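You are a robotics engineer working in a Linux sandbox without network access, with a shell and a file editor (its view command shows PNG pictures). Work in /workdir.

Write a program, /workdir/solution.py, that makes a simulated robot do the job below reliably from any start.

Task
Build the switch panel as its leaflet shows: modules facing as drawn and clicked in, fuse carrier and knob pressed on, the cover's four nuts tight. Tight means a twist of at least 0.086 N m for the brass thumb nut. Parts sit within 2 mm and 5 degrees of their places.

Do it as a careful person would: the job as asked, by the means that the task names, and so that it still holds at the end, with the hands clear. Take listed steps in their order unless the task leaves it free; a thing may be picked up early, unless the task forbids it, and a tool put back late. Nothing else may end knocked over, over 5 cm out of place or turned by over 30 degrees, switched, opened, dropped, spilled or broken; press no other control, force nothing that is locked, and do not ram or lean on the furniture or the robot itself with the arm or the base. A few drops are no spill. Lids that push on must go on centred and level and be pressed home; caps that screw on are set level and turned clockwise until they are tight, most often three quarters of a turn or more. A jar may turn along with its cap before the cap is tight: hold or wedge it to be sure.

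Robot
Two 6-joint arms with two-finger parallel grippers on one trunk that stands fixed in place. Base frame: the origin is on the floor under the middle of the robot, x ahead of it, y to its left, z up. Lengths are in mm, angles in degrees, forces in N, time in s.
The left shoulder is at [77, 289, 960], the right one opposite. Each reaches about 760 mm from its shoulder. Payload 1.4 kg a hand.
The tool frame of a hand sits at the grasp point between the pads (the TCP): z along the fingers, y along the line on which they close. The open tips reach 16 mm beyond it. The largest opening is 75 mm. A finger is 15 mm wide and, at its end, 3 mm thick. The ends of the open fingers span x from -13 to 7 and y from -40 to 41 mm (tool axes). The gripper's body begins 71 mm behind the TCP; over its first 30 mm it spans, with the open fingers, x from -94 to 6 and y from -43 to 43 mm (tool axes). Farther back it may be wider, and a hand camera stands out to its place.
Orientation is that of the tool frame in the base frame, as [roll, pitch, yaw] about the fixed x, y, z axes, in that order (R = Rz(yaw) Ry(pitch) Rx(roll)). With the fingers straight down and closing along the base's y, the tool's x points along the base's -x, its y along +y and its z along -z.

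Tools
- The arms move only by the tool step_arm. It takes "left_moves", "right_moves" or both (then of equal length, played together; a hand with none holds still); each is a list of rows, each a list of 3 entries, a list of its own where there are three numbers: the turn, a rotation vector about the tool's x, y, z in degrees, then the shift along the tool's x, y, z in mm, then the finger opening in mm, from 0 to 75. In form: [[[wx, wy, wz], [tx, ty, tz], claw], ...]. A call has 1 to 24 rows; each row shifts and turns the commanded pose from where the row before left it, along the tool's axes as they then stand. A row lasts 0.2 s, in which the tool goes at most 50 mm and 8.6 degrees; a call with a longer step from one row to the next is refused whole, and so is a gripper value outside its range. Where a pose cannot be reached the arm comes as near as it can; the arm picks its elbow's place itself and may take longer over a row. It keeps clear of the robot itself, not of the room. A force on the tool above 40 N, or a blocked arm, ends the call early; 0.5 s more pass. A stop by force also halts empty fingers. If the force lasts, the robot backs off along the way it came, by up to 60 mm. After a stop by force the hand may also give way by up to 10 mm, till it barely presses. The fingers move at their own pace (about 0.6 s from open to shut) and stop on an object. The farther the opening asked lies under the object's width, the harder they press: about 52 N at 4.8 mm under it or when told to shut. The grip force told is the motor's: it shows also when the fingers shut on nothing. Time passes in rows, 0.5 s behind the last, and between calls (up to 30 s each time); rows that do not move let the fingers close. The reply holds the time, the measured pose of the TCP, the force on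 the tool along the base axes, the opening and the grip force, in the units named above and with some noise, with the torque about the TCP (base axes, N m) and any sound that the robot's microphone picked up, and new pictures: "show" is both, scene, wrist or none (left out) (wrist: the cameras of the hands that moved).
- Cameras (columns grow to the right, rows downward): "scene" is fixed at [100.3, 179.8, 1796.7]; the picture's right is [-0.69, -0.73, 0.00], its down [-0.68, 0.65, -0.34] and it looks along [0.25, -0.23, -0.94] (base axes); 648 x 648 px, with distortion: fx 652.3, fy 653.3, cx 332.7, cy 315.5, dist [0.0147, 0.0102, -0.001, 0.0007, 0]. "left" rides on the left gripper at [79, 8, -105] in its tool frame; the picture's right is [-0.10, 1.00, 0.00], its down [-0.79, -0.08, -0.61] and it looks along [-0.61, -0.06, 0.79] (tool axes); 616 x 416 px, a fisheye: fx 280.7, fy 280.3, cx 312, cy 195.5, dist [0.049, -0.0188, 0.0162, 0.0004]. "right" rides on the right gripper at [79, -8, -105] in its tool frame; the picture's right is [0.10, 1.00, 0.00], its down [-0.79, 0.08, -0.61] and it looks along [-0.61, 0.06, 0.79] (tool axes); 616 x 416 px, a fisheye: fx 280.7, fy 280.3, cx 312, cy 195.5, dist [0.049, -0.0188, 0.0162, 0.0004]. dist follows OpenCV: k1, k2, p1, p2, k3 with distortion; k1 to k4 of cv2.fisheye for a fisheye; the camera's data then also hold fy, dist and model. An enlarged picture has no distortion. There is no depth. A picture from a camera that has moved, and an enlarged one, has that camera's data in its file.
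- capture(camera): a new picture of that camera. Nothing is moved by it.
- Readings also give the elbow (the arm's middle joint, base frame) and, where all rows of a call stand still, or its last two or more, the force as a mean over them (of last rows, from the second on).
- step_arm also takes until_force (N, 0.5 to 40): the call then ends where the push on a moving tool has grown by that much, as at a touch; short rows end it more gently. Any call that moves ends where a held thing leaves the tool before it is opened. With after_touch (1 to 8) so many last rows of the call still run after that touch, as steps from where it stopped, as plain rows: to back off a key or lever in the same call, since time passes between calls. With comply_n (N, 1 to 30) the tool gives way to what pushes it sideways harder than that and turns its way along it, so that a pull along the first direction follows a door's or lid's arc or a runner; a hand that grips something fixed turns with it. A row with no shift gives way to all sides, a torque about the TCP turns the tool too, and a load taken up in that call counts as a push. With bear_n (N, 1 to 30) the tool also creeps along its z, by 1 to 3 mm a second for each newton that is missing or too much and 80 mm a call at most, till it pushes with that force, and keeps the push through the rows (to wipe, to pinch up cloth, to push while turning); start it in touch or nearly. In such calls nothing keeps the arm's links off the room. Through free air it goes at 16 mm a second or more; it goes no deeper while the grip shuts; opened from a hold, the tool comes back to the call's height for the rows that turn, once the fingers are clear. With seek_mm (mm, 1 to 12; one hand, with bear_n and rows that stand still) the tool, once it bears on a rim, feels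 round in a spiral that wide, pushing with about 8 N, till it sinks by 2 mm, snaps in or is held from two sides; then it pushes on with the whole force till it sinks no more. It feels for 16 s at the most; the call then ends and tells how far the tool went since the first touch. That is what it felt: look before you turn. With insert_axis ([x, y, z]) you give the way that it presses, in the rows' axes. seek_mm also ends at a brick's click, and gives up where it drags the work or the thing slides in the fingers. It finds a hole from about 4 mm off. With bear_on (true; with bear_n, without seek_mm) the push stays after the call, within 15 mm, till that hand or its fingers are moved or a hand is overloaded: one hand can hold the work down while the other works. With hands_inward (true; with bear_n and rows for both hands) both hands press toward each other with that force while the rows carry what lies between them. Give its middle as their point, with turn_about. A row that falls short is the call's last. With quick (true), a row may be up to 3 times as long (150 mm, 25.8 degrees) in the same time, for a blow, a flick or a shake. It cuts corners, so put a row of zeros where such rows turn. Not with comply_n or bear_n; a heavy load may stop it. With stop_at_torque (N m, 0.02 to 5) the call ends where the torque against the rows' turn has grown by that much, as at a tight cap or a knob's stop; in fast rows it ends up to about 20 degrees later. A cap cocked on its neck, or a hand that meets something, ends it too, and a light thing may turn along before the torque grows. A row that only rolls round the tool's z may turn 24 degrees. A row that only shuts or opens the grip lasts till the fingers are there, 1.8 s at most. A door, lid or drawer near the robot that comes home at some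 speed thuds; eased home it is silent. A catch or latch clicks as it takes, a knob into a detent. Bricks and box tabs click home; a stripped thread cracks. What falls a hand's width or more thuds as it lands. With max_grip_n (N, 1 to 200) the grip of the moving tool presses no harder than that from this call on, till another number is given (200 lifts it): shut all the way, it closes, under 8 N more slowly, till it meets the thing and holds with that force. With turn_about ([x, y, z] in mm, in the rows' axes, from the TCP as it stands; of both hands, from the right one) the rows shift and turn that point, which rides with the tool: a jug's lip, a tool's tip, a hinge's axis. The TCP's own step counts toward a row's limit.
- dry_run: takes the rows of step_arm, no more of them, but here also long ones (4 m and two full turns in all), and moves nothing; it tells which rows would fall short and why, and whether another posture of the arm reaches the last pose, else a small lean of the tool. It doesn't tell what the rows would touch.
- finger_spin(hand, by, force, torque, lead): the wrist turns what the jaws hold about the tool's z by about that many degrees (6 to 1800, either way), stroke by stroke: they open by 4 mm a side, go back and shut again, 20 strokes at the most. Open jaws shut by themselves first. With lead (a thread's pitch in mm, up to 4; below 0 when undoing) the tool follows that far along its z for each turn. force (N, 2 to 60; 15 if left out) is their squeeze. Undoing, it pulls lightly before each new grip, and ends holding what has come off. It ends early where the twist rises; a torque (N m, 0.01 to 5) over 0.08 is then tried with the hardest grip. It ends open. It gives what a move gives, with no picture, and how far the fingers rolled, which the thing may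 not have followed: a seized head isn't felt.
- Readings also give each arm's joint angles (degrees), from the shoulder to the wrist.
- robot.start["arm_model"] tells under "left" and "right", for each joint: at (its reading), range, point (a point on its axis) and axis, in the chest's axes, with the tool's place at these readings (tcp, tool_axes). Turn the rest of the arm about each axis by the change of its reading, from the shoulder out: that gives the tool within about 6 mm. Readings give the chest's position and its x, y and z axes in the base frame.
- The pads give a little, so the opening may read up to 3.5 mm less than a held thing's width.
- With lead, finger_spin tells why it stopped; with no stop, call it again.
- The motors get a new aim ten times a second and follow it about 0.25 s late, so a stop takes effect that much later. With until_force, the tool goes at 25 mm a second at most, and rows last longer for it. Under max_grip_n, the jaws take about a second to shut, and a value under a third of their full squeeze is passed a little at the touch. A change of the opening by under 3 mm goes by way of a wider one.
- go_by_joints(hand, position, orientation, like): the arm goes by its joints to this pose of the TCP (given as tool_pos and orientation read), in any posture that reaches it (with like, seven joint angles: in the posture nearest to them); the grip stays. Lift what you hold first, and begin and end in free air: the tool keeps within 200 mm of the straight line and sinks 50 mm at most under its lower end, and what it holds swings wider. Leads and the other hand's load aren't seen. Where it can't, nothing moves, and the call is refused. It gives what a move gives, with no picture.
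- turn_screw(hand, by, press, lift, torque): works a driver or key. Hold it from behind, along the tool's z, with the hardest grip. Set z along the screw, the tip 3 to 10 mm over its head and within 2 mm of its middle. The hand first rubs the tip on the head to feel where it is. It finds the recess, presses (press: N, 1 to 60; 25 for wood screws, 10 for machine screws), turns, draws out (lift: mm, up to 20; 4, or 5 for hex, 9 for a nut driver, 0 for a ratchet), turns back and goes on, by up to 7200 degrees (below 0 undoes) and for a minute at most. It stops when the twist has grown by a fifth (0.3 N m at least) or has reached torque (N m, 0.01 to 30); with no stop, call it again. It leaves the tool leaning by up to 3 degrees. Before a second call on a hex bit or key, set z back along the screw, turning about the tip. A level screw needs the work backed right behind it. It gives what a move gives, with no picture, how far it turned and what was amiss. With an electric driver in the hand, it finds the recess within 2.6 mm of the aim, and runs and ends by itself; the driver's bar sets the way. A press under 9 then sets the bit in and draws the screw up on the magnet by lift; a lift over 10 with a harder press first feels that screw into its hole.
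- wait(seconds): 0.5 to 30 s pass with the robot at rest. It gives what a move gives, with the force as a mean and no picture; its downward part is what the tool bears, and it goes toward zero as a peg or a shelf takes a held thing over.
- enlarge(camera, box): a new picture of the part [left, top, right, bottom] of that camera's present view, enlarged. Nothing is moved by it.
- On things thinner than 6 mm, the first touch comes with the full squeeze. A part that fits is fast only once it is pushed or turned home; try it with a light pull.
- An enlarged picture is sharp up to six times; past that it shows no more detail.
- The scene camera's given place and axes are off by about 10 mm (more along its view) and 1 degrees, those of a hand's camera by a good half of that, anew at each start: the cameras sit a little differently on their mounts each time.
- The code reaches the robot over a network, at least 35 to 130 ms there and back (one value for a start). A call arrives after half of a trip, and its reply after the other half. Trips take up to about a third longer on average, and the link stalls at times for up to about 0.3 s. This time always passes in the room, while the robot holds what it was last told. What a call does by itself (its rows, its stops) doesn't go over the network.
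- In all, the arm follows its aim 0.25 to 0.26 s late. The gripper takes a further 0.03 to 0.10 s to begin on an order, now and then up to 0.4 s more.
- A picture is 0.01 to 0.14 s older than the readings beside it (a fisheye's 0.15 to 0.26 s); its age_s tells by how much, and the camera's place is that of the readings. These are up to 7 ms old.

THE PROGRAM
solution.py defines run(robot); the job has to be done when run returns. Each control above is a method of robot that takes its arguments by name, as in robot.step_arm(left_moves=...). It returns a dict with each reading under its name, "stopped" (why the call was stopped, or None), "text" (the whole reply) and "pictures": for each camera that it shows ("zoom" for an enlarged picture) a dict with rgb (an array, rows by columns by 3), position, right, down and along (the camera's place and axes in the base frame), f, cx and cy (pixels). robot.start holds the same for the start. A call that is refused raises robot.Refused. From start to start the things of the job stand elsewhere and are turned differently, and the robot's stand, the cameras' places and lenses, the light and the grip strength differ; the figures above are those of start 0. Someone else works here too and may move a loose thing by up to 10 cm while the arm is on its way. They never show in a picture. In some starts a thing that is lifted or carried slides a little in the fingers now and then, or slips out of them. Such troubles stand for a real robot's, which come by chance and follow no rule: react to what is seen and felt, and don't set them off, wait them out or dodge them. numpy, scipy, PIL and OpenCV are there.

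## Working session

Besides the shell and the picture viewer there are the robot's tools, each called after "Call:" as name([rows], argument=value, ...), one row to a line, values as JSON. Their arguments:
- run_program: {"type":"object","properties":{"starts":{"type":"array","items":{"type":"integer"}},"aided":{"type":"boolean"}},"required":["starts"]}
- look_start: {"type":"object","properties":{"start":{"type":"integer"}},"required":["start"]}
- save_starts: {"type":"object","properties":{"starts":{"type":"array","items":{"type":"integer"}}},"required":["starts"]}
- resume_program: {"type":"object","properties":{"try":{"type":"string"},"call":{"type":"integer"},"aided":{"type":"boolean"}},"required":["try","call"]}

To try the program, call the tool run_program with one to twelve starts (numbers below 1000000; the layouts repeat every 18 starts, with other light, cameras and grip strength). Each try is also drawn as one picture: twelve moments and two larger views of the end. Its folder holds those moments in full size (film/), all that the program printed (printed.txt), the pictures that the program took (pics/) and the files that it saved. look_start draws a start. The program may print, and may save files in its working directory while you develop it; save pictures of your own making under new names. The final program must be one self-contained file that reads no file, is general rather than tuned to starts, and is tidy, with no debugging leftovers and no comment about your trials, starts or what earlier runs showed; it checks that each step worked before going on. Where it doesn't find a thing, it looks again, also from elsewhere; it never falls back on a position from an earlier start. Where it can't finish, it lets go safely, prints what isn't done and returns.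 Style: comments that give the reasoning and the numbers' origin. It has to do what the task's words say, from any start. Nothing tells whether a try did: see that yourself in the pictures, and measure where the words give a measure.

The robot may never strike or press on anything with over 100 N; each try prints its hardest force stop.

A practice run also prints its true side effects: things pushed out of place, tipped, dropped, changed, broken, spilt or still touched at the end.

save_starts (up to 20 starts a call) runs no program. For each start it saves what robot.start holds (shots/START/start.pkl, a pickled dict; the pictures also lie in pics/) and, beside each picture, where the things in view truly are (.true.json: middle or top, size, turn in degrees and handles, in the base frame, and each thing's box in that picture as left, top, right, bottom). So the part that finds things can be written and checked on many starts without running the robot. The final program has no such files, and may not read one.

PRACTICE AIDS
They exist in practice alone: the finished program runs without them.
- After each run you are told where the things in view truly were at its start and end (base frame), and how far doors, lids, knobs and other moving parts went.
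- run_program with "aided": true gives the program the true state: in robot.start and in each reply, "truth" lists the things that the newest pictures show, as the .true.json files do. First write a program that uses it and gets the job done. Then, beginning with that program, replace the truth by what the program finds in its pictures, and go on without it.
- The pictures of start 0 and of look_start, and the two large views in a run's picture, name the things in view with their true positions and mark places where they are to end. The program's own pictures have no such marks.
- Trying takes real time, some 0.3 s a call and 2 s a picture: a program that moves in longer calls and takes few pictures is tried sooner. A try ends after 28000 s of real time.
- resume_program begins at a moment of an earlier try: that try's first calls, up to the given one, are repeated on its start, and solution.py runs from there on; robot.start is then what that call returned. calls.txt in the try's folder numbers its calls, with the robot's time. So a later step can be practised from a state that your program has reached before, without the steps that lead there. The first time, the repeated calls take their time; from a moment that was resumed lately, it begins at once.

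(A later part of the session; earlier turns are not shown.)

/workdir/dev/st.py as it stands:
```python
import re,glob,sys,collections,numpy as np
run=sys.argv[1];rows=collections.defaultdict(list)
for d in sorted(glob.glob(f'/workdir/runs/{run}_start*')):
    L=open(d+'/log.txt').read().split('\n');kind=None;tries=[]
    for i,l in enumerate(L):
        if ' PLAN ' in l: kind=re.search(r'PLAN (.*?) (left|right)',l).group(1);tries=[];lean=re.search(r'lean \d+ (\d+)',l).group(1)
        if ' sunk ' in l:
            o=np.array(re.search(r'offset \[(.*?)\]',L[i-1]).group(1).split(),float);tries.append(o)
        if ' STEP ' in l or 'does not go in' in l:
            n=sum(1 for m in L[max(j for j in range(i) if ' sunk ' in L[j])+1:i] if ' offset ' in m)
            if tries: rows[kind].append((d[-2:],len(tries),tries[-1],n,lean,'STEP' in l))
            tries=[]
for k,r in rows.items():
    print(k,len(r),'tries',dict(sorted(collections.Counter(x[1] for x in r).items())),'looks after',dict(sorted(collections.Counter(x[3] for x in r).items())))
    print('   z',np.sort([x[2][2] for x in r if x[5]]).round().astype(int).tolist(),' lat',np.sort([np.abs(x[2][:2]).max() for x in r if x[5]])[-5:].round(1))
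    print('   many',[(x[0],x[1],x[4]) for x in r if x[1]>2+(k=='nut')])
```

```bash
cd /workdir/dev; cat src/f_find.py; cat src/d_models.py
```

```text
# ----------------------------------------------------------------------------------------------
# Finding things whose place is not known
# ----------------------------------------------------------------------------------------------

def ramp(value, low, high):
    return np.clip((value - low) / (high - low), 0, 1)


def colours(rgb, grey):
    """How much each pixel looks like each kind of surface (0 to 1).

    Against the gripper's grey, log(red / blue) is about -0.37 on the table, under -0.9 on the fuse
    carrier, 0 on white, grey and black, and over 0.5 on brown, red, yellow and brass.
    """
    red, green, blue = np.moveaxis(np.log((rgb + 4.0) / grey), -1, 0)
    warm, reddish = red - blue, red - green
    table = ramp(warm, -0.12, -0.24) * ramp(warm, -0.85, -0.65) * ramp(blue - green, 0.0, 0.06)
    yellow = ramp(green - blue, 0.2, 0.4) * ramp(reddish - 0.6 * warm, 0.0, -0.1) * ramp(warm, 0.2, 0.4)
    brown = ramp(reddish, 0.12, 0.25) * (1 - yellow)
    return {"table": table, "solid": 1 - table, "neutral": ramp(np.abs(warm), 0.25, 0.13), "blue": ramp(warm, -0.65, -0.85),
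            "yellow": yellow, "brown": brown, "not brown": 1 - brown, "warm": ramp(warm, 0.2, 0.4)}


class Plan:
    """A view redrawn as from straight above, true for things at height z."""

    LOW, HIGH = np.array([130.0, -650]), np.array([870.0, 650])  # all that the arms can reach

    def __init__(self, view, z, step, without=()):
        self.step = step
        x, y = np.meshgrid(*(np.arange(a, b, step) for a, b in zip(self.LOW, self.HIGH)), indexing="ij")
        X = apply(inv(view.camera), np.stack([x, y, np.full_like(x, z)], -1))
        uv = view.picture.project(X)
        covered = cv2.dilate(taken(view, without), np.ones((7, 7)))
        covered = cv2.remap(covered, uv.astype(np.float32), None, cv2.INTER_NEAREST)
        self.known = ((X[..., 2] > 50) & view.picture.inside(uv) & (covered == 0)).astype(np.float32)
        self.maps = {name: (value * self.known).astype(np.float32)
                     for name, value in colours(view.picture.sample(uv), view.hand.grey).items()}

    def place(self, index):
        return self.LOW + self.step * np.asarray(index)

    def mean(self, name, kernel, doubt=0.15):
        """A map's mean under a kernel, over the pixels in view; a share doubt counts as unlike."""
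        kernel = kernel / kernel.sum()
        seen, total = (cv2.filter2D(self.known * m, -1, kernel, borderType=cv2.BORDER_CONSTANT) for m in (1, self.maps[name]))
        return np.maximum(total, 0) / (doubt + (1 - doubt) * np.maximum(seen, 0))


def taken(view, things):
    """A mask of where the hand and these things show in the picture."""
    return silhouette(view, [(view.body.corners, view.hand.T)] + [(thing.model.corners, thing.T) for thing in things])


def silhouette(view, placed):
    """A mask of where these pairs of solids (their corners) and pose show in the picture."""
    mask = np.zeros(view.picture.rgb.shape[:2], np.uint8)
    for solids, T in placed:
        for corners in solids:
            X = apply(inv(view.camera) @ T, corners)
            if len(X) <= 8:  # the fisheye bends long edges
                X = (X[:, None, None] + np.linspace(0, 0.5, 4)[:, None] * (X - X[:, None])[:, :, None]).reshape(-1, 3)
            uv = view.picture.project(X[X[:, 2] > 5])
            if len(uv) > 2:
                cv2.fillConvexPoly(mask, cv2.convexHull(np.clip(uv, -4000, 4000).astype(np.int32)), 1)
    return mask


# The large things as seen from above: the height of their top and its colours, outermost first.
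DRAWINGS = {
    "base": (DECK, [("neutral", rectangle(270, 165))] + [("warm", rectangle(178, 38, 0, y)) for y in (-ROW, ROW)]),
    "filled base": (DECK, [("neutral", rectangle(270, 165))] + [("solid", rectangle(178, 38, 0, y)) for y in (-ROW, ROW)]),
    "cover": (COVER_REST + COVER_THICKNESS, [("solid", rectangle(277, 173)), ("brown", rectangle(277, 173))]
              + [("table", rectangle(181, 47, 0, y)) for y in (-ROW, ROW)]),
    "fallen cover": (DECK / 2, [("brown", rectangle(277, 173))] + [("not brown", rectangle(181, 47, 0, y)) for y in (-ROW, ROW)]),
    "panel": (DECK + COVER_THICKNESS, [("brown", rectangle(277, 173))] + [("neutral", rectangle(181, 47, 0, y)) for y in (-ROW, ROW)]),
}


def locate_large(view, kind):
    """The score and the likeliest pose (to half a turn) of the top of the base or the cover, by its colours."""
    height, drawing = DRAWINGS[kind]
    plan, best = Plan(view, TABLE + height, 5.0), (0.0, None)
    names = list(dict.fromkeys(name for name, _ in drawing))
    for yaw in range(0, 180, 4):
        canvas = np.zeros((71, 71), np.uint8)
        for name, outline in drawing:
            corners = (outline @ turn("z", yaw)[:2, :2].T / plan.step + 35)[:, ::-1]
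            cv2.fillConvexPoly(canvas, np.round(corners * 16).astype(np.int32), names.index(name) + 1, shift=4)
        score = np.prod([plan.mean(name, (canvas == k + 1).astype(np.float32), 0.3)
                         for k, name in enumerate(names) if (canvas == k + 1).any()], axis=0)
        if score.max() > best[0]:
            index = np.unravel_index(score.argmax(), score.shape)
            best = score.max(), flat(*plan.place(index), TABLE + height, yaw)
    return best


def find_large(view, thing):
    """Find the base or the cover by its colours, then by its edges; tells whether that worked."""
    score, top = locate_large(view, "fallen cover" if thing.lost else thing.looks)
    if score < 0.2:
        return False
    rough = flat(*top[:2, 3], TABLE + COVER_REST * (thing.kind == "cover"), yaw_of(top))
    if thing.known:  # it is the arm that is in doubt
        fit = view.fit(thing, rough @ flat(0, 0, 0, 180 * round((yaw_of(thing.T) - yaw_of(rough)) / 180)))
        return fit.share > 0.7 and view.scene.absorb(view.hand, thing, fit)
    # The slots tell which way round the base lies. The cover may have fallen flat, or aslant on something.
    starts, spread = [rough @ flat(0, 0, 0, flip) for flip in range(0, SYMMETRY[thing.kind], 180)], (30, 0.2, 0.1, 6)
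    if thing.lost:
        ray, spread = top[:3, 3] - view.camera[:3, 3], (30, 15, 6, 6)
        starts = [shift(*ray / ray[2] * higher) @ top for higher in (-24, -10, 8, 28)]
        starts += [top @ pose(turn(axis, way * tilt)) for axis, tilt in (("x", 16), ("y", 11)) for way in (-1, 1)]
    fits, last = [], thing.local
    for start in starts:
        view.scene.put(thing, start, None, spread)
        fits.append((view.fit(thing, start), start))
    fits.sort(key=lambda entry: -entry[0].share)
    fit, thing.local = fits[0]
    log("large", thing.kind, round(score, 2), [(round(f.share, 2), f.count) for f, _ in fits])  #DEV
    least = max([0.7] + [other.share + 0.04 for other, _ in fits[1:] if not thing.lost])
    if not (fit.share > least and fit.count > 120 and view.scene.absorb(view.hand, thing, fit)):
        thing.known, thing.local = False, last
    return thing.known


def blobs(view, room):
    """The middles of the patches on the table that are of a part's size and no known thing."""
    plan = Plan(view, TABLE + 15, 2.0, view.scene.known)
    # A part that shows against a wall would merge with it, so only what shows against the table counts.
    eye, cells = view.camera[:3, 3], plan.place(np.moveaxis(np.indices(plan.known.shape), 0, -1))
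    behind = eye[:2] + (cells - eye[:2]) * (eye[2] - TABLE) / (eye[2] - TABLE - 15)
    plan.known *= room.on_table(*np.moveaxis(behind - room.corner, -1, 0), 6)
    solid = cv2.morphologyEx((plan.maps["solid"] * plan.known > 0.5).astype(np.uint8), cv2.MORPH_CLOSE, np.ones((3, 3)))
    depth = cv2.GaussianBlur(cv2.distanceTransform(solid, cv2.DIST_L2, 5), (0, 0), 1.0) * plan.step
    ring = np.zeros((41, 41), np.float32)
    cv2.circle(ring, (20, 20), 18, 1, 4)
    peaks = (depth == cv2.dilate(depth, np.ones((13, 13)))) & (depth > 5) & (depth < 34) & (plan.mean("table", ring, 0.05) > 0.25)
    found = []
    for index in sorted(np.argwhere(peaks), key=lambda index: -depth[tuple(index)]):
        point = np.r_[plan.place(index), TABLE + 15]
        if room.holds(point) and all(np.linalg.norm(point - other) > 22 for other in found):
            found.append(point)
    return found


@dataclasses.dataclass
class Guess:
    """What a patch in a picture may be: a part of some kind at the pose T in the room."""
    score: float
    kind: str
    fit: Fit
    T: np.ndarray

    @property
    def fallen(self):
        return tilt_of(self.T) > 12

    def rivals(self, other):
        """Whether the difference matters. How a part lies matters little, for it is looked at anew once righted."""
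        if self.kind != other.kind or self.fallen != other.fallen:
            return self.kind != other.kind or tilt_of(inv(self.T) @ other.T) > 30
        return not self.fallen and abs(wrap(yaw_of(self.T) - yaw_of(other.T), SYMMETRY[self.kind] or 1)) > 30


def attitudes(kind, upset):
    """The ways in which a part may rest: upright and, after an upset, leaning, on a side or on its top."""
    spins = (0, 90) if SYMMETRY[kind] and WIDTH.get(kind) != WIDE else (0,)
    others = [turn("y", tilt) @ turn("z", spin) for tilt in (45, 85, 150) for spin in spins] + [turn("y", 180)]
    return [np.eye(3)] + others * upset


class Inspection:
    """A close picture of a point 15 mm over the table or some top, with guesses at the part that lies there."""

    def __init__(self, view, point, kinds):
        self.point, self.picture, self.camera, self.screens = point, view.picture, view.camera, view.screens(near=point)
        self.maps, self.light = colours(self.picture.smooth, view.hand.grey), self.picture.smooth.mean(2)
        self.maps["dark"] = ramp(self.light / view.hand.grey.mean(), 2.4, 1.6) * (1 - self.maps["warm"])
        self.clear = 1 - taken(view, view.scene.known)
        # The table's own colour at this place; dark or blue parts are told from it by brightness and hue.
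        table = self.maps["table"]
        self.usual = np.median(self.picture.smooth[table >= min(0.9, table.max())], axis=0) + 4
        ratio = (self.picture.smooth + 4) / self.usual
        self.bare = table * ramp(ratio.mean(2), 0.5, 0.75) * ramp(ratio[..., 2] / ratio[..., 0], 1.3, 1.15)
        guesses = [guess for kind in kinds for R in attitudes(kind, kind in view.scene.upset) for guess in self.try_out(kind, R)]
        self.guesses = sorted(guesses, key=lambda guess: -guess.score)

    def try_out(self, kind, R):
        """The best places and turns for a kind of part that rests with the axes R."""
        stands, ray = tilt_of(R) == 0, self.point - self.camera[:3, 3]
        model = part_model(kind, not stands)
        rest = shift(z=self.point[2] - 15 - TABLE) @ resting(model, R)
        x, y, _ = self.point + ray * (apply(rest, UP * model.height / 2)[2] - self.point[2]) / ray[2]
        # The outline is sought first; the marks then tell which of its equal turns is right.
        period = 90 if WIDTH.get(kind) == WIDE else min(180, SYMMETRY[kind])
        sectors = np.arange(0, 360, 10).reshape(4, -1) if tilt_of(R) % 180 else [range(0, max(period, 1), 10)]
        starts = [T for yaws in sectors for _, T in scan(model, [inv(self.camera) @ flat(x, y, 0, yaw) @ rest for yaw in yaws],
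                                                         self.picture, self.camera[:2, :3], 22, self.screens, 1)]
        if not stands:
            return [self.rate(kind, model, T, (6, 6, 6, 12, 12, 12)) for T in starts]
        return [self.rate(kind, model, T @ flat(0, 0, 0, yaw), (6, 6, 6, 2, 2, 8))
                for T in starts for yaw in range(0, SYMMETRY[kind] or 1, period or 1)]

    def check(self, guess):
        """Hold a guess from another picture against this one."""
        model, T = part_model(guess.kind, guess.fallen), inv(self.camera) @ guess.T
        for _, T in scan(model, [T], self.picture, np.linalg.svd(T[None, :3, 3])[2][1:], 14, self.screens, 1):
            break
        return self.rate(guess.kind, model, T, (5, 5, 5, 6, 6, 6))

    def rate(self, kind, model, T, spread):
        """Fit a part from the pose T on, and judge it by its edges and colours."""
        fit = fit_edges(model, T, self.picture, spread, self.screens, (3.5, 2, 1.2, 0.8, 0.6))
        T = self.camera @ fit.T
        inner = silhouette(self, [(model.corners, T)])
        # The marks of a fallen part are seen edge on, if at all. A part leans only where something props it.
        score = fit.share * fit.details ** (0.5 if tilt_of(T) < 12 else 0.2) * (0.85 if 15 < tilt_of(T) < 65 else 1)

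        def share(values, mask=inner):
            return (values * mask).sum() / (mask.sum() + 1)

        if kind in HUES:
            score *= ramp(share(self.maps[HUES[kind]]), 0.04, 0.2)
        else:  # a flange on a dark body, and no brass or brown in either
            flange, body, marks = (silhouette(self, [(solids, T)]) > 0 for solids in (model.corners[:1], model.corners[1:2], model.corners[2:]))
            flange, body = (flange & ~marks, body & ~flange) if inv(fit.T)[2, 3] > BODY else (flange & ~body, body)
            score *= ramp(share(self.maps["warm"], flange | body), 0.35, 0.1)
            if kind not in GREY and min(flange.sum(), body.sum()) > 0.12 * inner.sum():
                score *= ramp(np.percentile(self.light[flange], 30) / (np.percentile(self.light[body], 70) + 1), 1.0, 1.7)
        if self.point[2] == TABLE + 15:  # it covers the table, which shows round it; a white module that stands looks white
            rim = int(2.5 * self.picture.f[0] / np.linalg.norm(fit.T[:3, 3])) | 1
            outer = (cv2.dilate(inner, np.ones((3 * rim, 3 * rim))) - cv2.dilate(inner, np.ones((rim, rim)))) * self.clear
            score *= share((1 - self.bare) * self.clear) * ramp(share(self.maps["table"], outer), 0.2, 0.6)
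            white = share(self.light > 1.5 * self.usual.mean())
            if tilt_of(T) < 30 and kind in WIDTH and kind != "fuse base":
                score *= ramp(white, 0.35, 0.15) if kind == "usb" else ramp(white, 0.05, 0.2)
        return Guess(score, kind, fit, T)


def agreed(inspections):
    """The guesses that hold in all these pictures, each put where its lines of sight meet; the best first."""
    guesses, eyes = [], np.array([one.camera[:3, 3] for one in inspections])
    for source, guess in [(source, guess) for source in inspections for guess in source.guesses[:5]]:
        checks = [guess if one is source else one.check(guess) for one in inspections]
        scores, middle = np.array([check.score for check in checks]) + 1e-6, UP * part_model(guess.kind).height / 2
        spots = np.array([apply(check.T, middle) for check in checks])
        # A picture tells a place some seven times better across its line of sight than along it.
        weights = np.array([np.eye(3) - 0.98 * np.outer(ray, ray) for ray in unit(spots - eyes)])
        place = np.linalg.solve(weights.sum(0), np.einsum("kij,kj->i", weights, spots))
        miss = np.sqrt(np.einsum("ki,kij,kj->k", spots - place, weights, spots - place)).max()
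        turned = Rotation.from_matrix([check.T[:3, :3] for check in checks])
        R = turned.mean(scores)
        apart = np.degrees((R.inv() * turned).magnitude()).max()
        score = np.exp(np.log(scores).mean()) * ramp(miss, 7, 3) * ramp(apart, 18, 6)
        guesses.append(Guess(score, guess.kind, checks[-1].fit, pose(R.as_matrix(), place - R.apply(middle))))
    return sorted(guesses, key=lambda guess: -guess.score)
# ----------------------------------------------------------------------------------------------
# Shapes of the things (measured in enlarged pictures). A thing's origin is the middle of its
# underside; x runs to the right and y upward in the leaflet's drawing.
# ----------------------------------------------------------------------------------------------

# How the colour (red, green, blue) inside an edge differs from that outside.
BRIGHT, ANY = unit(np.ones(3)), np.zeros(3)
DARK = -BRIGHT
RED, WARM, BLUER = unit(np.array([[0.7, -1, -1], [1, 0, -1], [-0.4, 0, 1]]))
UP = np.array([0.0, 0, 1])


def rectangle(width, length, x=0.0, y=0.0):
    return np.array([[-width, -length], [width, -length], [width, length], [-width, length]]) / 2 + [x, y]


def circle(diameter, x=0.0, y=0.0, corners=24):
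    a = np.arange(corners) * 2 * np.pi / corners
    return np.c_[np.cos(a), np.sin(a)] * diameter / 2 + [x, y]


def at(outline, z):
    return np.c_[outline, np.zeros(len(outline)) + z]


def hull(points):
    return np.unique(ConvexHull(points).equations.round(6), axis=0)


class Model:
    """Edge samples for fitting, and the convex solids that hide what lies behind them."""

    VECTORS = ("tangent", "n1", "n2", "out")

    def __init__(self, spacing=1.5):
        self.spacing, self.edges, self.solids, self.corners, self.detail = spacing, {}, [], [], False

    @property
    def radius(self):
        return np.linalg.norm(self.edges["point"], axis=1).max()

    @property
    def height(self):
        return max(corners[:, 2].max() for corners in self.corners)

    def extend(self, edges):
        self.edges = {name: np.concatenate([self.edges[name], column]) if self.edges else column
                      for name, column in edges.items()}

    def line(self, a, b, n1, n2, out, rim_step, crease_step=None, radius=0.0, solid=-1):
        """An edge between faces with the normals n1 and n2. It shows as a rim where only one of
        them is in view, and (given a crease_step) as a crease where both are."""
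        count = max(1, round(np.linalg.norm(b - a) / self.spacing))
        edge = dict(tangent=unit(b - a), n1=n1, n2=n2, out=out, rim_step=rim_step, crease=crease_step is not None,
                    crease_step=ANY if crease_step is None else crease_step, radius=radius, solid=solid, detail=self.detail)
        self.extend({"point": a + np.outer((np.arange(count) + 0.5) / count, b - a),
                     **{name: np.array([value] * count) for name, value in edge.items()}})

    def mark(self, ring, step):
        """A patch of another colour on a face."""
        n = unit(np.cross(ring[1] - ring[0], ring[2] - ring[1]))
        for a, b in zip(ring, np.roll(ring, -1, 0)):
            self.line(a, b, n, n, np.cross(b - a, n), step, step)

    def solid(self, corners):
        self.solids.append(hull(corners))
        self.corners.append(corners)
        return len(self.solids) - 1

    def block(self, outline, low, high, step, radius=0.0, bottom=True, sides=True, foot=None):
        """An upright prism whose edges are rounded by radius (the lower ones by foot, if given)."""
        lo, hi, foot = at(outline, low), at(outline, high), radius if foot is None else foot
        solid = self.solid(np.r_[lo, hi])
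        up = unit(np.cross(hi[1] - hi[0], hi[2] - hi[1]))
        side = unit(np.cross(np.roll(lo, -1, 0) - lo, UP))
        before = np.roll(side, 1, 0)
        inward = -(side + before) / (1 + (side * before).sum(1))[:, None]
        sole, lo, hi = lo + (inward + UP) * foot, lo + (inward + UP) * radius, hi + (inward - UP) * radius
        for i, j in zip(range(len(lo)), np.roll(range(len(lo)), -1)):
            self.line(hi[i], hi[j], up, side[i], up + side[i], step, None, radius, solid)
            if bottom:
                self.line(sole[i], sole[j], -UP, side[i], side[i] - UP, step, None, foot, solid)
            if sides:
                self.line(lo[i], hi[i], side[i], before[i], side[i] + before[i], step, None, radius, solid)

    def hole(self, outline, low, high, step, low_step=None, solid=0):
        """An opening through a solid; its lower rim counts only with a low_step."""
        hi = at(outline, high)
        for a, b in zip(hi, np.roll(hi, -1, 0)):
            wall = unit(np.cross(UP, b - a))
            self.line(a, b, UP, wall, UP + wall, step, solid=solid)
            if low_step is not None:
                drop = UP * (high - low)
                self.line(a - drop, b - drop, -UP, wall, wall - UP, low_step, solid=solid)

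    def add(self, other, T):
        """Make another model, put at pose T, a part of this one."""
        edges = {name: column @ T[:3, :3].T if name in self.VECTORS else column for name, column in other.edges.items()}
        edges["point"] = apply(T, edges["point"])
        edges["solid"] = np.where(edges["solid"] < 0, -1, edges["solid"] + len(self.solids))
        self.extend(edges)
        self.solids += [moved_solid(T, planes) for planes in other.solids]
        self.corners += [apply(T, corners) for corners in other.corners]


TABLE = 740.0  # height of the table's top
DECK = 49.0  # height of the base's deck
ROW, PITCH = 37.0, 22.5  # the two rows of slots lie this far off the middle; width of one place
STUDS = [(119.0 * a, 66.0 * b) for a, b in ((-1, -1), (1, 1), (1, -1), (-1, 1))]  # crosswise
STUD_HEIGHT, COVER_THICKNESS, COVER_REST, COVER_BAR = 12.0, 4.0, 12.0, 26.8
BODY, FLANGE = 20.0, 30.0  # a module's body ends, and its flange on top of it, at these heights
NARROW, WIDE, LENGTH = 21.7, 44.2, 45.0  # a flange's size

# The leaflet's steps 2 to 6: which module goes where on the deck.
LEAFLET = ([(kind, (place - 3.5) * PITCH, ROW) for place, kind in enumerate(["fuse base", "lamp"] + ["rocker"] * 4)]
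           + [("dimmer", 3 * PITCH, ROW)]
           + [(kind, (2 * place - 3) * PITCH, -ROW) for place, kind in enumerate(["usb"] + ["socket"] * 3)])
WIDTH = {"fuse base": NARROW, "lamp": NARROW, "rocker": NARROW, "dimmer": WIDE, "usb": WIDE, "socket": WIDE}

GREY = ("usb", "fuse base")  # the other modules are white
HUES = {"carrier": "blue", "knob": "dark", "nut": "yellow"}
# The turn after which a thing is the same again; 0 for the round ones.
SYMMETRY = {"rocker": 360, "dimmer": 360, "usb": 360, "socket": 360, "base": 360, "knob": 0, "nut": 0,
            "fuse base": 180, "lamp": 180, "carrier": 180, "cover": 180}


def base_model():
    model = Model(4.0)
    model.block(rectangle(270, 165), DECK - 4, DECK, ANY, bottom=False, sides=False)
    for kind, x, y in LEAFLET:
        model.hole(rectangle(WIDTH[kind] - 2.4, 38.8, x, y), DECK - 4, DECK, BLUER, -WARM)
    model.solid(np.r_[at(rectangle(268, 163), 0), at(rectangle(268, 163), DECK - 4.5)])
    model.spacing = 0.8
    for x, y in STUDS:
        model.block(circle(5, x, y, 12), DECK, DECK + STUD_HEIGHT, BRIGHT, bottom=False)
    return model


def cover_model():
    model = Model(2.5)
    model.block(rectangle(277.5, 173), 0, COVER_THICKNESS, WARM, sides=False)
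    for y in (-ROW, ROW):
        model.hole(rectangle(181.5, 2 * ROW - COVER_BAR, 0, y), 0, COVER_THICKNESS, WARM, WARM)
    # The windows leave five bars to hide things; the plate as a whole does not.
    model.solids, model.corners = [], []
    model.edges["solid"][:] = -1
    for bar in [rectangle(48, 173, x, 0) for x in (-114.7, 114.7)] + [rectangle(182, 25.8, 0, y) for y in (-73.6, 0, 73.6)]:
        model.solid(np.r_[at(bar, 0.5), at(bar, COVER_THICKNESS - 0.5)])
    return model


@functools.cache
def part_model(kind, fallen=False):
    model = Model()
    if kind == "carrier":
        model.block(rectangle(9.2, 22.4), 1.8, 10, ANY)  # the plug, above its chamfer
    elif kind == "knob":
        model.block(circle(24.1), 0, 15.2, DARK, 2.4, foot=0.5)
    elif kind == "nut":
        model.block(circle(12), 0, 4, WARM)
    else:
        model.block(rectangle(WIDTH[kind], LENGTH), BODY, FLANGE, ANY if kind in GREY else BRIGHT, 0.2 if kind == "fuse base" else 1.1)
        body = rectangle(WIDTH[kind] - 3.2, 38)
        if fallen:  # the chamfered foot and the flange's underside are in view then
            model.block(body, 0, BODY, DARK, foot=3.0)
            model.mark(at(body[::-1], BODY), DARK)
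        else:
            model.block(body, 1.5, BODY, DARK, bottom=False)
    model.detail = True
    if kind == "carrier":
        model.block(rectangle(16, 32), 9.5, 22, -WARM, 1.1)
    elif kind == "knob":
        model.mark(at(circle(16.1), 15.3), BRIGHT)
        model.mark(at(circle(6.3, corners=12)[::-1], -0.1), DARK)  # the bore
    elif kind == "nut":
        model.block(circle(19), 4, 14, WARM, 0.5)
        model.hole(circle(5.5, corners=12), 0, 14, ANY, solid=1)
        model.mark(at(circle(5.5, corners=12)[::-1], -0.1), DARK)
    elif kind == "fuse base":
        model.mark(at(rectangle(9.8, 22.2), FLANGE), DARK)
    elif kind == "lamp":
        model.block(rectangle(14.5, 27.1), FLANGE - 2, FLANGE + 3, RED, 0.8, bottom=False, sides=False)
    elif kind == "rocker":
        key, mark = rectangle(17, 36), rectangle(12, 5, 0, -13)
        model.solid(np.r_[at(key, FLANGE), at(key, 33.2 - key[:, 1] / 9.5)])
        model.mark(at(mark, 33.5 - mark[:, 1] / 9.5), RED)
    elif kind == "dimmer":
        model.solid(np.r_[at(circle(6, corners=8), FLANGE), at(circle(6, corners=8), FLANGE + 10)])
        for angle in np.radians([-120, -72, -24, 24, 72, 120]):
            model.mark(at(circle(2.1, 17.5 * np.sin(angle), 17.5 * np.cos(angle), 8), FLANGE), DARK)
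    elif kind == "usb":
        model.mark(at(circle(3.4, 15.1, 16.2, 12), FLANGE), BRIGHT)
        for y in (4.2, -10.9):
            model.mark(at(rectangle(16.3, 8.3, 0, y), FLANGE), BRIGHT)
    elif kind == "socket":
        for diameter, x, y in ((8.2, 0, 10.5), (6, -9.5, -9.5), (6, 9.5, -9.5)):
            model.mark(at(circle(diameter, x, y, 14), FLANGE), DARK)
    return model


def resting(model, R):
    """The pose with the axes R in which a part touches the table, its middle over the origin."""
    lowest = (np.concatenate(model.corners) @ R[2]).min()
    return pose(R, (*-R[:2, 2] * model.height / 2, TABLE - lowest))


# The outline of one finger as its camera sees it (tool axes; y from the pad outward): up the
# slanting back edge, round the tip, and down the outside of the straight front.
FINGER_OUTLINE = np.array([[-43.3, 1.55, -26.8], [-8.1, -0.3, 13.85], [3.9, 0.15, 17.0], [5.45, 2.0, 16.2],
                           [5.15, 3.1, 15.0], [5.4, 7.6, -11.1], [5.7, 17.15, -34.6]])
# A finger's body in slices along the tool's z: (z, x of its back edge, thickness).
FINGER_SLICES = ((16.3, -5.0, 3.0), (-11.0, -33.0, 7.7), (-35.0, -58.0, 17.3), (-58.0, -75.0, 25.0))
FINGER_FRONT, FINGER_TIP = 5.7, 16.3


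def hand_models(opening):
    """The fingers' outline, and the solids of the fingers and the gripper's body."""
    outline, body = Model(), Model()
    front = np.array([1.0, 0, 0])
    for side in (-1, 1):
        mirror, apart = np.array([1, side, 1]), np.array([0, opening / 2, 0])
        points = (FINGER_OUTLINE + apart) * mirror
            outline.line(a, b, front, front, np.cross(b - a, [0.6, 0, -0.8]), ANY, ANY)
        slices = [(np.array([[x, y, z] for x in (back, FINGER_FRONT) for y in (-0.3, thickness)]) + apart) * mirror
                  for z, back, thickness in FINGER_SLICES]
        for a, b in zip(slices, slices[1:]):
            body.solid(np.r_[a, b])
    body.solid(np.r_[at(rectangle(108, 170, -42), -101), at(rectangle(108, 170, -42), -55)])
    return outline, body
```

```bash
cd /workdir/dev; cat src/c_vision.py; cat tests/full.py tests/common.py hooks.py build.py
```

```text
# ----------------------------------------------------------------------------------------------
# Pictures, and fitting a model's edges to them
# ----------------------------------------------------------------------------------------------

class Picture:
    """A picture with its lens. Points are given in the camera's axes (right, down, along)."""

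    def __init__(self, data):
        self.rgb = np.asarray(data["rgb"])[..., :3]
        self.f = np.array([data["f"], data.get("fy", data["f"])], float)
        self.c = np.array([data["cx"], data["cy"]], float)
        self.dist = data["dist"] if data.get("model") == "fisheye" else None
        self.told = pose(Rotation.from_matrix(np.array([data["right"], data["down"], data["along"]]).T).as_matrix(),
                         data["position"])
        self.smooth = cv2.GaussianBlur(self.rgb.astype(np.float32), (0, 0), 0.8)
        self.sloped = {}

    def project(self, X):
        X = np.asarray(X, float)
        if self.dist is None:
            return X[..., :2] / np.maximum(X[..., 2:], 1e-3) * self.f + self.c
        r = np.hypot(X[..., 0], X[..., 1])[..., None] + 1e-9
        a = np.arctan2(r, X[..., 2:])
        k, a2 = self.dist, a * a
        return X[..., :2] / r * a * (1 + a2 * (k[0] + a2 * (k[1] + a2 * (k[2] + a2 * k[3])))) * self.f + self.c

    def inside(self, uv, margin=3):
        h, w = self.rgb.shape[:2]
        ok = (uv[..., 0] > margin) & (uv[..., 0] < w - 1 - margin) & (uv[..., 1] > margin) & (uv[..., 1] < h - 1 - margin)
        if self.dist is not None:  # the fisheye's corners are black
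            ok &= np.linalg.norm(uv - self.c, axis=-1) < 1.08 * self.f[0]
        return ok

    def slopes(self, blur):
        """The colours' change to the right and downward, relative to the brightness, after blurring."""
        if blur not in self.sloped:
            smooth = cv2.GaussianBlur(self.rgb.astype(np.float32), (0, 0), blur)
            level = (smooth.mean(2, keepdims=True) + 25) * 8 / (2.5 * blur)
            self.sloped[blur] = [cv2.Sobel(smooth, -1, *order) / level for order in ((1, 0), (0, 1))]
        return self.sloped[blur]

    def sample(self, uv):
        """Colours at a 2-D array of pixel positions."""
        uv = uv.astype(np.float32)
        return cv2.remap(self.smooth, uv[..., 0], uv[..., 1], cv2.INTER_LINEAR, borderMode=cv2.BORDER_REPLICATE)


def hidden(points, eye, planes, margin=0.0):
    """Which points lie behind a convex solid (rows n, d with n.x + d < 0 inside) seen from eye."""
    a = planes[:, :3] @ eye + planes[:, 3] - margin
    b = planes[:, :3] @ (points - eye).T
    t = -a[:, None] / np.where(np.abs(b) < 1e-9, 1e-9, b)
    enter = np.where(b < 0, t, 0).max(axis=0)
    leave = np.where(b >= 0, t, 1).min(axis=0)
    return enter < np.minimum(leave, 1)


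def moved_solid(T, planes, margin=0.0):
    """A convex solid put at pose T and grown by a margin."""
    n = planes[:, :3] @ T[:3, :3].T
    return np.c_[n, planes[:, 3] - n @ T[:3, 3] - margin]


def thinned(items, most):
    return items[np.linspace(0, len(items) - 1, min(len(items), most)).astype(int)]


def visible_edges(model, T, picture, screens=(), most=450):
    """The model's edge samples in view at pose T (in the camera's axes).

    Gives points, tangents and outward directions in the model's axes, the colour step that is
    expected across each, and which are details. Screens are solids (camera's axes) in the way.
    """
    e = model.edges
    eye = inv(T)[:3, 3]
    view = unit(eye - e["point"])
    a, b = (e["n1"] * view).sum(1), (e["n2"] * view).sum(1)
    rim = (np.maximum(a, b) > 0.05) & (np.minimum(a, b) <= 0.0)
    crease = (np.minimum(a, b) > 0.12) & e["crease"]
    out = unit(np.cross(e["tangent"], view))
    out *= np.sign((out * e["out"]).sum(1))[:, None]
    # A rounded edge shows its outline one radius off the axis of the rounding.
    point = e["point"] + out * e["radius"][:, None]
    keep = np.flatnonzero(rim | crease)
    X = apply(T, point[keep])
    keep = thinned(keep[(X[:, 2] > 20) & picture.inside(picture.project(X))], 3 * most)
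    for k, planes in enumerate(model.solids):
        keep = keep[(e["solid"][keep] == k) | ~hidden(point[keep], eye, planes, -0.2)]
    X = apply(T, point)
    for planes in screens:
        keep = keep[~hidden(X[keep], np.zeros(3), planes)]
    keep = thinned(keep, most)
    step = np.where(rim[:, None], e["rim_step"], e["crease_step"])
    return point[keep], e["tangent"][keep], out[keep], step[keep], e["detail"][keep]


def edge_normals(picture, T, point, tangent, out):
    """Pixel positions, outward unit normals in the picture, and pixels per mm."""
    X = apply(T, point)
    uv = picture.project(X)
    along = unit(picture.project(X + 0.1 * tangent @ T[:3, :3].T) - uv)
    normal = np.c_[-along[:, 1], along[:, 0]]
    across = ((picture.project(X + 0.1 * out @ T[:3, :3].T) - uv) * normal).sum(1) / 0.1
    return uv, normal * np.sign(across)[:, None], np.abs(across)


def edge_responses(picture, uv, normal, step, span):
    """How much the picture looks like the expected edge at each pixel offset along the normal."""
    offsets = np.arange(-span - 1, span + 2)
    along = np.c_[normal[:, 1], -normal[:, 0]]
    line = uv[:, None] + offsets[None, :, None] * normal[:, None]
    profile = sum(picture.sample(line + k * along[:, None]) for k in (-1.5, 0, 1.5)) / 3
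    # Relative to the local brightness, so that light and shade count alike.
    slope = (profile[:, :-2] - profile[:, 2:]) / (profile[:, 1:-1].mean(2, keepdims=True) + 25)
    signed = (slope * step[:, None]).sum(2)
    return np.where(step.any(1)[:, None], np.maximum(signed, 0), np.linalg.norm(slope, axis=2))


def edge_peaks(response, count=3, least=0.045):
    """Sub-pixel offsets and strengths of each row's strongest peaks."""
    a, b, c = response[:, :-2], response[:, 1:-1], response[:, 2:]
    height = np.where((b >= a) & (b > c) & (b > least), b, 0)
    best = np.argsort(-height, axis=1)[:, :count]
    a, b, c, height = (np.take_along_axis(m, best, 1) for m in (a, b, c, height))
    offset = best + 1 - response.shape[1] // 2 + np.clip(0.5 * (a - c) / np.minimum(a - 2 * b + c, -1e-6), -0.5, 0.5)
    return offset, np.where(height > 0.3 * height[:, :1], height, 0)


def pixel_jacobian(picture, T, point, normal):
    """Change of each point's offset along its normal with a twist of the model about its origin."""
    X = apply(T, point)
    uv = picture.project(X)
    g = np.stack([((picture.project(X + 0.05 * T[:3, k]) - uv) * normal).sum(1) / 0.05 for k in range(3)], 1)
    return np.c_[g, np.radians(np.cross(point, g))]


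class Fit:
    """A model's pose T in the camera's axes, with the share and number of edge samples found.

    details is the share found of the marks that tell kinds and turns apart. info and gradient are
    the normal equations that the picture alone gives at T.
    """

    def __init__(self, T, share=0.0, count=0, details=0.0, info=None, gradient=None):
        self.T, self.share, self.count, self.details, self.info, self.gradient = T, share, count, details, info, gradient


def fit_edges(model, T, picture, spread, screens=(), spans=(4.0, 2.0, 1.0, 0.6), prior=None):
    """Refine the pose T of a model by pulling its edges onto the picture's.

    spread: how far (6 numbers or a covariance, in the model's axes) it may lie from the prior pose.
    spans: how far (mm) to either side the edges are sought in each round.
    """
    spread = np.asarray(spread, float)
    pull = np.linalg.inv(spread) if spread.ndim == 2 else np.diag(spread ** -2.0)
    prior = T if prior is None else prior
    for span_mm in spans:
        point, tangent, out, step, detail = visible_edges(model, T, picture, screens)
        if len(point) < 12:
            return Fit(T)
        uv, normal, scale = edge_normals(picture, T, point, tangent, out)
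        span = int(max(3, span_mm * np.median(scale)))
        offset, strength = edge_peaks(edge_responses(picture, uv, normal, step, span + 1))
        J = pixel_jacobian(picture, T, point, normal)
        # Neighbouring samples share their errors, so the picture counts as 40 samples at the most.
        worth = min(1.0, 40.0 / len(point))
        for width in np.geomspace(max(span / 2, 1.0), max(span / 6, 0.6), 4):
            miss = offset - ((picture.project(apply(T, point)) - uv) * normal).sum(1)[:, None]
            liking = np.sqrt(np.minimum(strength, 0.5) / 0.5) / (1 + (miss / width) ** 2) ** 2
            pick = liking.argmax(1)[:, None]
            miss, weight = np.take_along_axis(miss, pick, 1)[:, 0], np.take_along_axis(liking, pick, 1)[:, 0]
            w = weight * worth / max(0.5, width / 2) ** 2
            info, gradient = J.T @ (J * w[:, None]), J.T @ (w * miss)
            change = np.linalg.solve(info + pull, gradient + pull @ twist(inv(T) @ prior))
            T = T @ untwist(change)
    found = (weight > 0) & (np.abs(miss) < np.maximum(1.3, 0.3 * scale))
    return Fit(T, found.mean(), found.sum(), (found[detail].sum() + 2) / (detail.sum() + 3), info, gradient - info @ change)


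def scan(model, poses, picture, axes, reach, screens=(), keep=2):
    """Slide each of the poses along two axes (camera's axes) by up to reach; the best few places."""
    grid = np.stack(np.meshgrid(*[np.linspace(-reach, reach, 21)] * 2), -1).reshape(-1, 2)
    found, slopes = [], None
    for T in poses:
        point, tangent, out, step, _ = visible_edges(model, T, picture, screens, 120)
        if len(point) < 12:
            continue
        uv, normal, scale = edge_normals(picture, T, point, tangent, out)
        # The picture is blurred so that no edge falls between the grid's places.
        slopes = slopes or picture.slopes(max(0.8, round(0.15 * reach * np.median(scale)) * 0.4))
        moves = np.array([picture.project(apply(T, point) + axis) - uv for axis in axes])
        where = (uv + (grid @ moves.reshape(2, -1)).reshape(len(grid), -1, 2)).astype(np.float32)
        dx, dy = (np.moveaxis(cv2.remap(slope, where, None, cv2.INTER_LINEAR), 2, 0).copy() for slope in slopes)
        (nx, ny), step = normal.T.astype(np.float32), step.T[:, None].astype(np.float32)
        across, along = dx * nx + dy * ny, np.sqrt(((dx * ny - dy * nx) ** 2).sum(0))
        strength = np.where(step.any(0), -(across * step).sum(0), np.sqrt((across ** 2).sum(0)))
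        score = (np.maximum(strength - along, 0) / (np.abs(strength) + 0.15)).sum(1) / (len(point) + 10)
        for _ in range(keep):
            best = score.argmax()
            found.append((score[best], shift(*grid[best] @ axes) @ T))
            score[np.linalg.norm(grid - grid[best], axis=1) < reach / 3] = -1
    return sorted(found, key=lambda entry: -entry[0])[:keep]
def run(robot):
    os.mkdir('views');job=Job(Wrap(robot));job.left_steps=list(STEPS)
    try:
        ok=job.attempt(job.survey);log('SURVEY',ok,round(Wrap.sim),'missing',[t.kind for t in job.scene.things if not t.known],job.room.corner);checkpoint(job)
        if ok: go_on(job)
    except Exception: log('CRASH',traceback.format_exc()[-900:]);checkpoint(job)
import subprocess,re
NAMES={'panelba':'base','coverpl':'cover','fuseba':'fuse base','lampmo':'lamp','rockesw':'rocker','dimmemo':'dimmer','usbmo':'usb','sockemo':'socket','fuseca':'carrier','dimmekn':'knob','thumbnu':'nut'}
def start_no(): return int(re.search(r'start(\d+)',os.getcwd()).group(1))
def preload(job):
    line=subprocess.run(['python3','dev/tab.py'],cwd='/workdir',capture_output=True,text=True).stdout.strip().split('\n')[start_no()%18]
    sc=job.scene;off=0
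    for item in line.split(' ',1)[1].split('; '):
        name,v=item.split();x,y,yaw=map(float,v.split(','))
        if name=='panelba': off=(sc.base.T@shift(-7))[:2,3]-[x,y];log('gauge',off);continue
        t=next(t for t in sc.things if t.kind==NAMES[name] and not t.known)
        sc.put(t,flat(x+off[0],y+off[1],TABLE+(12 if t.kind=='cover' else 0),yaw),None,(4,.1,.1,2))
def truth_rel(job,word,near):
    """true pose of the named thing relative to the true base, and the base"""
    tr=Wrap.truth or [];tr=tr['things'] if isinstance(tr,dict) else tr
    b=[t for t in tr if 'panel base' in t['name']];c=[t for t in tr if word in t['name'] and not (word=='dimmer' and 'knob' in t['name'])]
    if not b or not c: return 'no truth',[t['name'] for t in tr]
    B=flat(*b[0]['centre'][:2],740,b[0]['yaw'])@shift(7)
    t=min(c,key=lambda t:np.linalg.norm(np.array(t['centre'])-near))
    return apply(inv(B),t['centre']),'yaw',wrap(t['yaw']-b[0]['yaw']),'tilt',t['tilt'],'foot',t['foot_top_z'][0]-740,'base',b[0]['centre'][:2],b[0]['yaw']
def resume(robot,name):
    os.mkdir('views');job=undump(name,Wrap(robot));job.planner.mishaps=[];job.room.right_end=-530;job.busy=getattr(job,'busy',None)
    for t in job.scene.things:
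        for k,v in dict(origin=None,seat=None,turned=0.,looks=t.kind,lost=False,fallen=False,moves=0).items(): setattr(t,k,getattr(t,k,v))
    for h in job.scene.hands: h.practised,h.tries,h.lag=h.q,0,{1: FRICTION.copy(), -1: -FRICTION}
    job.base.model=base_model();job.cover.model=cover_model()
    job.scene.upset=getattr(job.scene,'upset',set());job.scene.fixed=getattr(job.scene,'fixed',[])
    for t in job.scene.things:
        if t.kind not in DRAWINGS: t.model=part_model(t.kind,t.fallen)
    for k,seat in job.scene.fixed: job.base.model.add(merged(k),seat)
    return job
def say(r):
    log('SAY',' | '.join(l for l in r['text'].split('\n') if not re.match(r'(left|right)_(ori|elbow|joint|tool)|chest|time',l))[-600:])
def truth_off(job,thing,seat):
    t=truth_rel(job,{'fuse base':'fuse base','carrier':'carrier'}.get(thing.kind,thing.kind),thing.T[:3,3])
    if len(t)<5: return ()
    return 'T',(t[0]-seat[:3,3])[:2].round(1),'yaw',round(wrap(t[2]-yaw_of(seat))),'tilt',t[4],'foot',t[6]
def go_on(job,count=99):
    for _ in range(count):
        if not job.left_steps: break
        step=job.left_steps[0];ok=job.attempt(job.fit,*step);log('STEP',step[0],ok,round(Wrap.sim))
        if not ok: break
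        job.left_steps.pop(0);checkpoint(job)
    job.finish();log('END',len(job.left_steps),'left',round(Wrap.sim))
def true_things():
    tr=Wrap.truth or [];return tr['things'] if isinstance(tr,dict) else tr
def brief(t): return f"{t['name'][:14]} {np.round(t['centre'])} tilt {t.get('tilt')} yaw {t.get('yaw')} foot {t['foot_top_z'][0]-740:.0f}"
_adopt=Lookout.adopt
def adopt(self,hand,guess,hk):
    ok=_adopt(self,hand,guess,hk)
    c=[t for t in true_things() if 'centre' in t and 'panel' not in t['name'] and 'cover' not in t['name'] and np.linalg.norm(np.array(t['centre'][:2])-guess.T[:2,3])<45]
    if self.scene.upset: log('  ADOPT',ok,guess.kind,guess.T[:3,3].round(),round(tilt_of(guess.T)),[brief(t) for t in c][:2])
    return ok
Lookout.adopt=adopt
import pickle,time as _time,os,traceback
np.set_printoptions(precision=2,suppress=True,linewidth=170)
_T0=_time.time();_print=print
def print(*a,**k):
    if 'file' in k or not os.path.isdir('views'): _print(*a,**k)
class Guard(Exception): pass
class Wrap:
    limit=6600;calls=0;pics=0;sim=0;spent={}
    def __init__(s,robot): s.r=robot;s.start=robot.start;s.Refused=robot.Refused
    def __getattr__(s,name):
        def f(**k):
            t=_time.time()
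            if t-_T0>Wrap.limit: log('TIME GUARD');raise Guard()
            try: out=getattr(s.r,name)(**k)
            except s.Refused as e: Wrap.calls+=1;log('REFUSED',name,e);raise
            e=Wrap.spent.setdefault(name,[0,0]);e[0]+=1;e[1]=round(e[1]+_time.time()-t,1)
            if e[0]==1 and name in('capture','enlarge'): log(name,list(out))
            Wrap.calls+=1;Wrap.sim=out.get('time',Wrap.sim);Wrap.pics+=len(out.get('pictures') or {})
            if out.get('pictures'): Wrap.truth=out.get('truth')
            if out.get('stopped'): log('STOPPED',name,out['stopped'])
            if 'short' in out['text'] or 'reach' in out['text']: log('TEXT',out['text'][:260].replace('\n',' | '))
            for w in ('click','thud','crack','sound'):
                if w in out['text'].lower(): log('HEARD',[l for l in out['text'].split('\n') if w in l.lower()][0][:200]);break
            return out
        return f
def log(*a):
    with open('log.txt','a') as f: print(f'[{_time.time()-_T0:4.0f} c{Wrap.calls} p{Wrap.pics}]',*a,file=f)
def track_log(view,thing,fit,before,found):
    with open('track.txt','a') as f: print(f'p{Wrap.pics}',view.hand.side,'wide' if view.picture.dist is not None else 'zoom',thing.kind if thing else 'fingers',int(found),round(fit.share,2),fit.count,'chi',round(getattr(fit,'chi',-1),1),twist(inv(before)@fit.T),file=f)
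class _P(pickle.Pickler):
    def persistent_id(s,o):
        if isinstance(o,Wrap): return 'robot'
        if isinstance(o,type) and globals().get(o.__name__) is o: return 'class:'+o.__name__
def dump(obj,name):
    with open(name,'wb') as f: _P(f).dump(obj)
def undump(name,robot=None):
    class U(pickle.Unpickler):
        def persistent_load(s,i): return robot if i=='robot' else globals()[i[6:]]
    return U(open(name,'rb')).load()
def merged(k):
    if k!='cover': return part_model(k)
    m=cover_model();m.edges['rim_step'][:]=0;return m
def checkpoint(job):
    if os.path.isdir('views'): dump(job,f'job_{Wrap.calls}.pkl')
_init=View.__init__
def _view_init(s,scene,hand,data):
    _init(s,scene,hand,data)
    if os.path.isdir('views'):
        keep=[(h.lens,h.reply) for h in scene.hands]
        for h in scene.hands: h.lens=h.reply=None
        models=[t.model for t in scene.things]
        for t in scene.things: t.model=None
        dump((scene,hand,{k:v for k,v in data.items() if k!='rgb'},[t.kind for t in scene.things]),f'views/{Wrap.pics}.pkl')
        cv2.imwrite(f'views/{Wrap.pics}.jpg',np.asarray(data['rgb'])[...,2::-1],[1,97])
        for h,(a,b) in zip(scene.hands,keep): h.lens,h.reply=a,b
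        for t,m in zip(scene.things,models): t.model=m
View.__init__=_view_init
import glob,sys,os
# python3 build.py [test-name] : concatenates src/*.py (+ dev hooks and a test's run) into solution.py ; "final" = no hooks
parts=[open(f).read() for f in sorted(glob.glob('/workdir/dev/src/*.py'))]
src='\n\n'.join(p.rstrip('\n')+'\n' for p in parts)
name=sys.argv[1] if len(sys.argv)>1 else 'final'
if name=='final': src=''.join(l for l in src.splitlines(True) if '#DEV' not in l)
if name!='final':
    src+='\n\n'+open('/workdir/dev/hooks.py').read()
    if name!='dev': src+='\n\n'+open('/workdir/dev/tests/common.py').read()+'\n\n'+open(f'/workdir/dev/tests/{name}.py').read()
compile(src,'solution.py','exec')
open('/workdir/solution.py','w').write(src);print(name,len(src.split('\n')),'lines')
```

```bash
cd /workdir/dev; python3 st.py 037 | cut -c1-220 | head -40; ./rg 037_start67 30 80 190 | head -70
```

```text
fuse base 12 tries {1: 12} looks after {3: 12}
   z [13, 13, 13, 13, 13, 14, 14, 14, 14, 14, 14, 15]  lat [0.5 0.5 0.5 0.6 0.8]
   many []
lamp 12 tries {1: 12} looks after {2: 1, 3: 11}
   z [11, 12, 13, 13, 14, 14, 14, 14, 14, 14, 14, 15]  lat [0.4 0.4 0.5 0.9 1. ]
   many []
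rocker 42 tries {1: 37, 2: 4, 3: 1} looks after {2: 42}
   z [7, 7, 8, 8, 8, 8, 9, 9, 9, 9, 9, 9, 9, 10, 10, 10, 10, 10, 10, 10, 10, 10, 11, 11, 11, 11, 11, 11, 11, 11, 12, 12, 13, 13, 14, 14, 14, 14, 14, 14, 14, 15]  lat [0.9 1.  1.  1.1 1.6]
   many [('60', 3, '20')]
dimmer 11 tries {1: 9, 2: 1, 5: 1} looks after {0: 1, 2: 10}
   z [8, 9, 9, 9, 9, 10, 11, 12, 13, 13]  lat [0.3 0.3 0.4 0.5 0.7]
   many [('61', 5, '25')]
usb 10 tries {1: 10} looks after {2: 9, 3: 1}
   z [7, 8, 8, 8, 9, 10, 10, 11, 11, 11]  lat [0.6 0.7 1.2 1.3 1.4]
   many []
socket 30 tries {1: 29, 2: 1} looks after {2: 30}
   z [7, 8, 8, 8, 8, 8, 8, 8, 9, 9, 9, 9, 9, 9, 9, 9, 9, 9, 9, 9, 9, 9, 9, 10, 10, 10, 10, 10, 12, 14]  lat [0.6 0.6 0.7 0.9 1. ]
   many []
cover 11 tries {1: 8, 2: 2, 5: 1} looks after {0: 1, 1: 10}
   z [8, 9, 9, 9, 9, 9, 10, 10, 10, 10]  lat [0.6 0.6 0.7 0.9 1.1]
   many [('68', 5, '10')]
nut 39 tries {2: 31, 3: 4, 5: 4} looks after {0: 39}
   z [3, 4, 4, 4, 4, 4, 4, 4, 4, 4, 4, 4, 4, 4, 4, 4, 4, 4, 4, 4, 4, 4, 4, 4, 4, 4, 4, 5, 5, 5, 5, 5, 5, 5, 5, 5, 6, 6, 6]  lat [1.3 1.4 1.6 1.7 2.2]
   many [('63', 5, '20'), ('64', 5, '20'), ('68', 5, '30'), ('68', 5, '10')]
knob 9 tries {1: 8, 2: 1} looks after {2: 8, 3: 1}
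   z [0, 0, 0, 0, 1, 1, 1, 1, 1]  lat [0.4 0.5 0.6 0.7 1. ]
   many []
carrier 9 tries {1: 7, 2: 2} looks after {2: 9}
   z [-1, -1, 0, 0, 0, 0, 0, 1, 2]  lat [0.9 1.  1.2 1.5 1.6]
   many []ls: cannot access '/workdir/runs/037_startstart67*': No such file or directory
grep: /log.txt: No such file or directory
```

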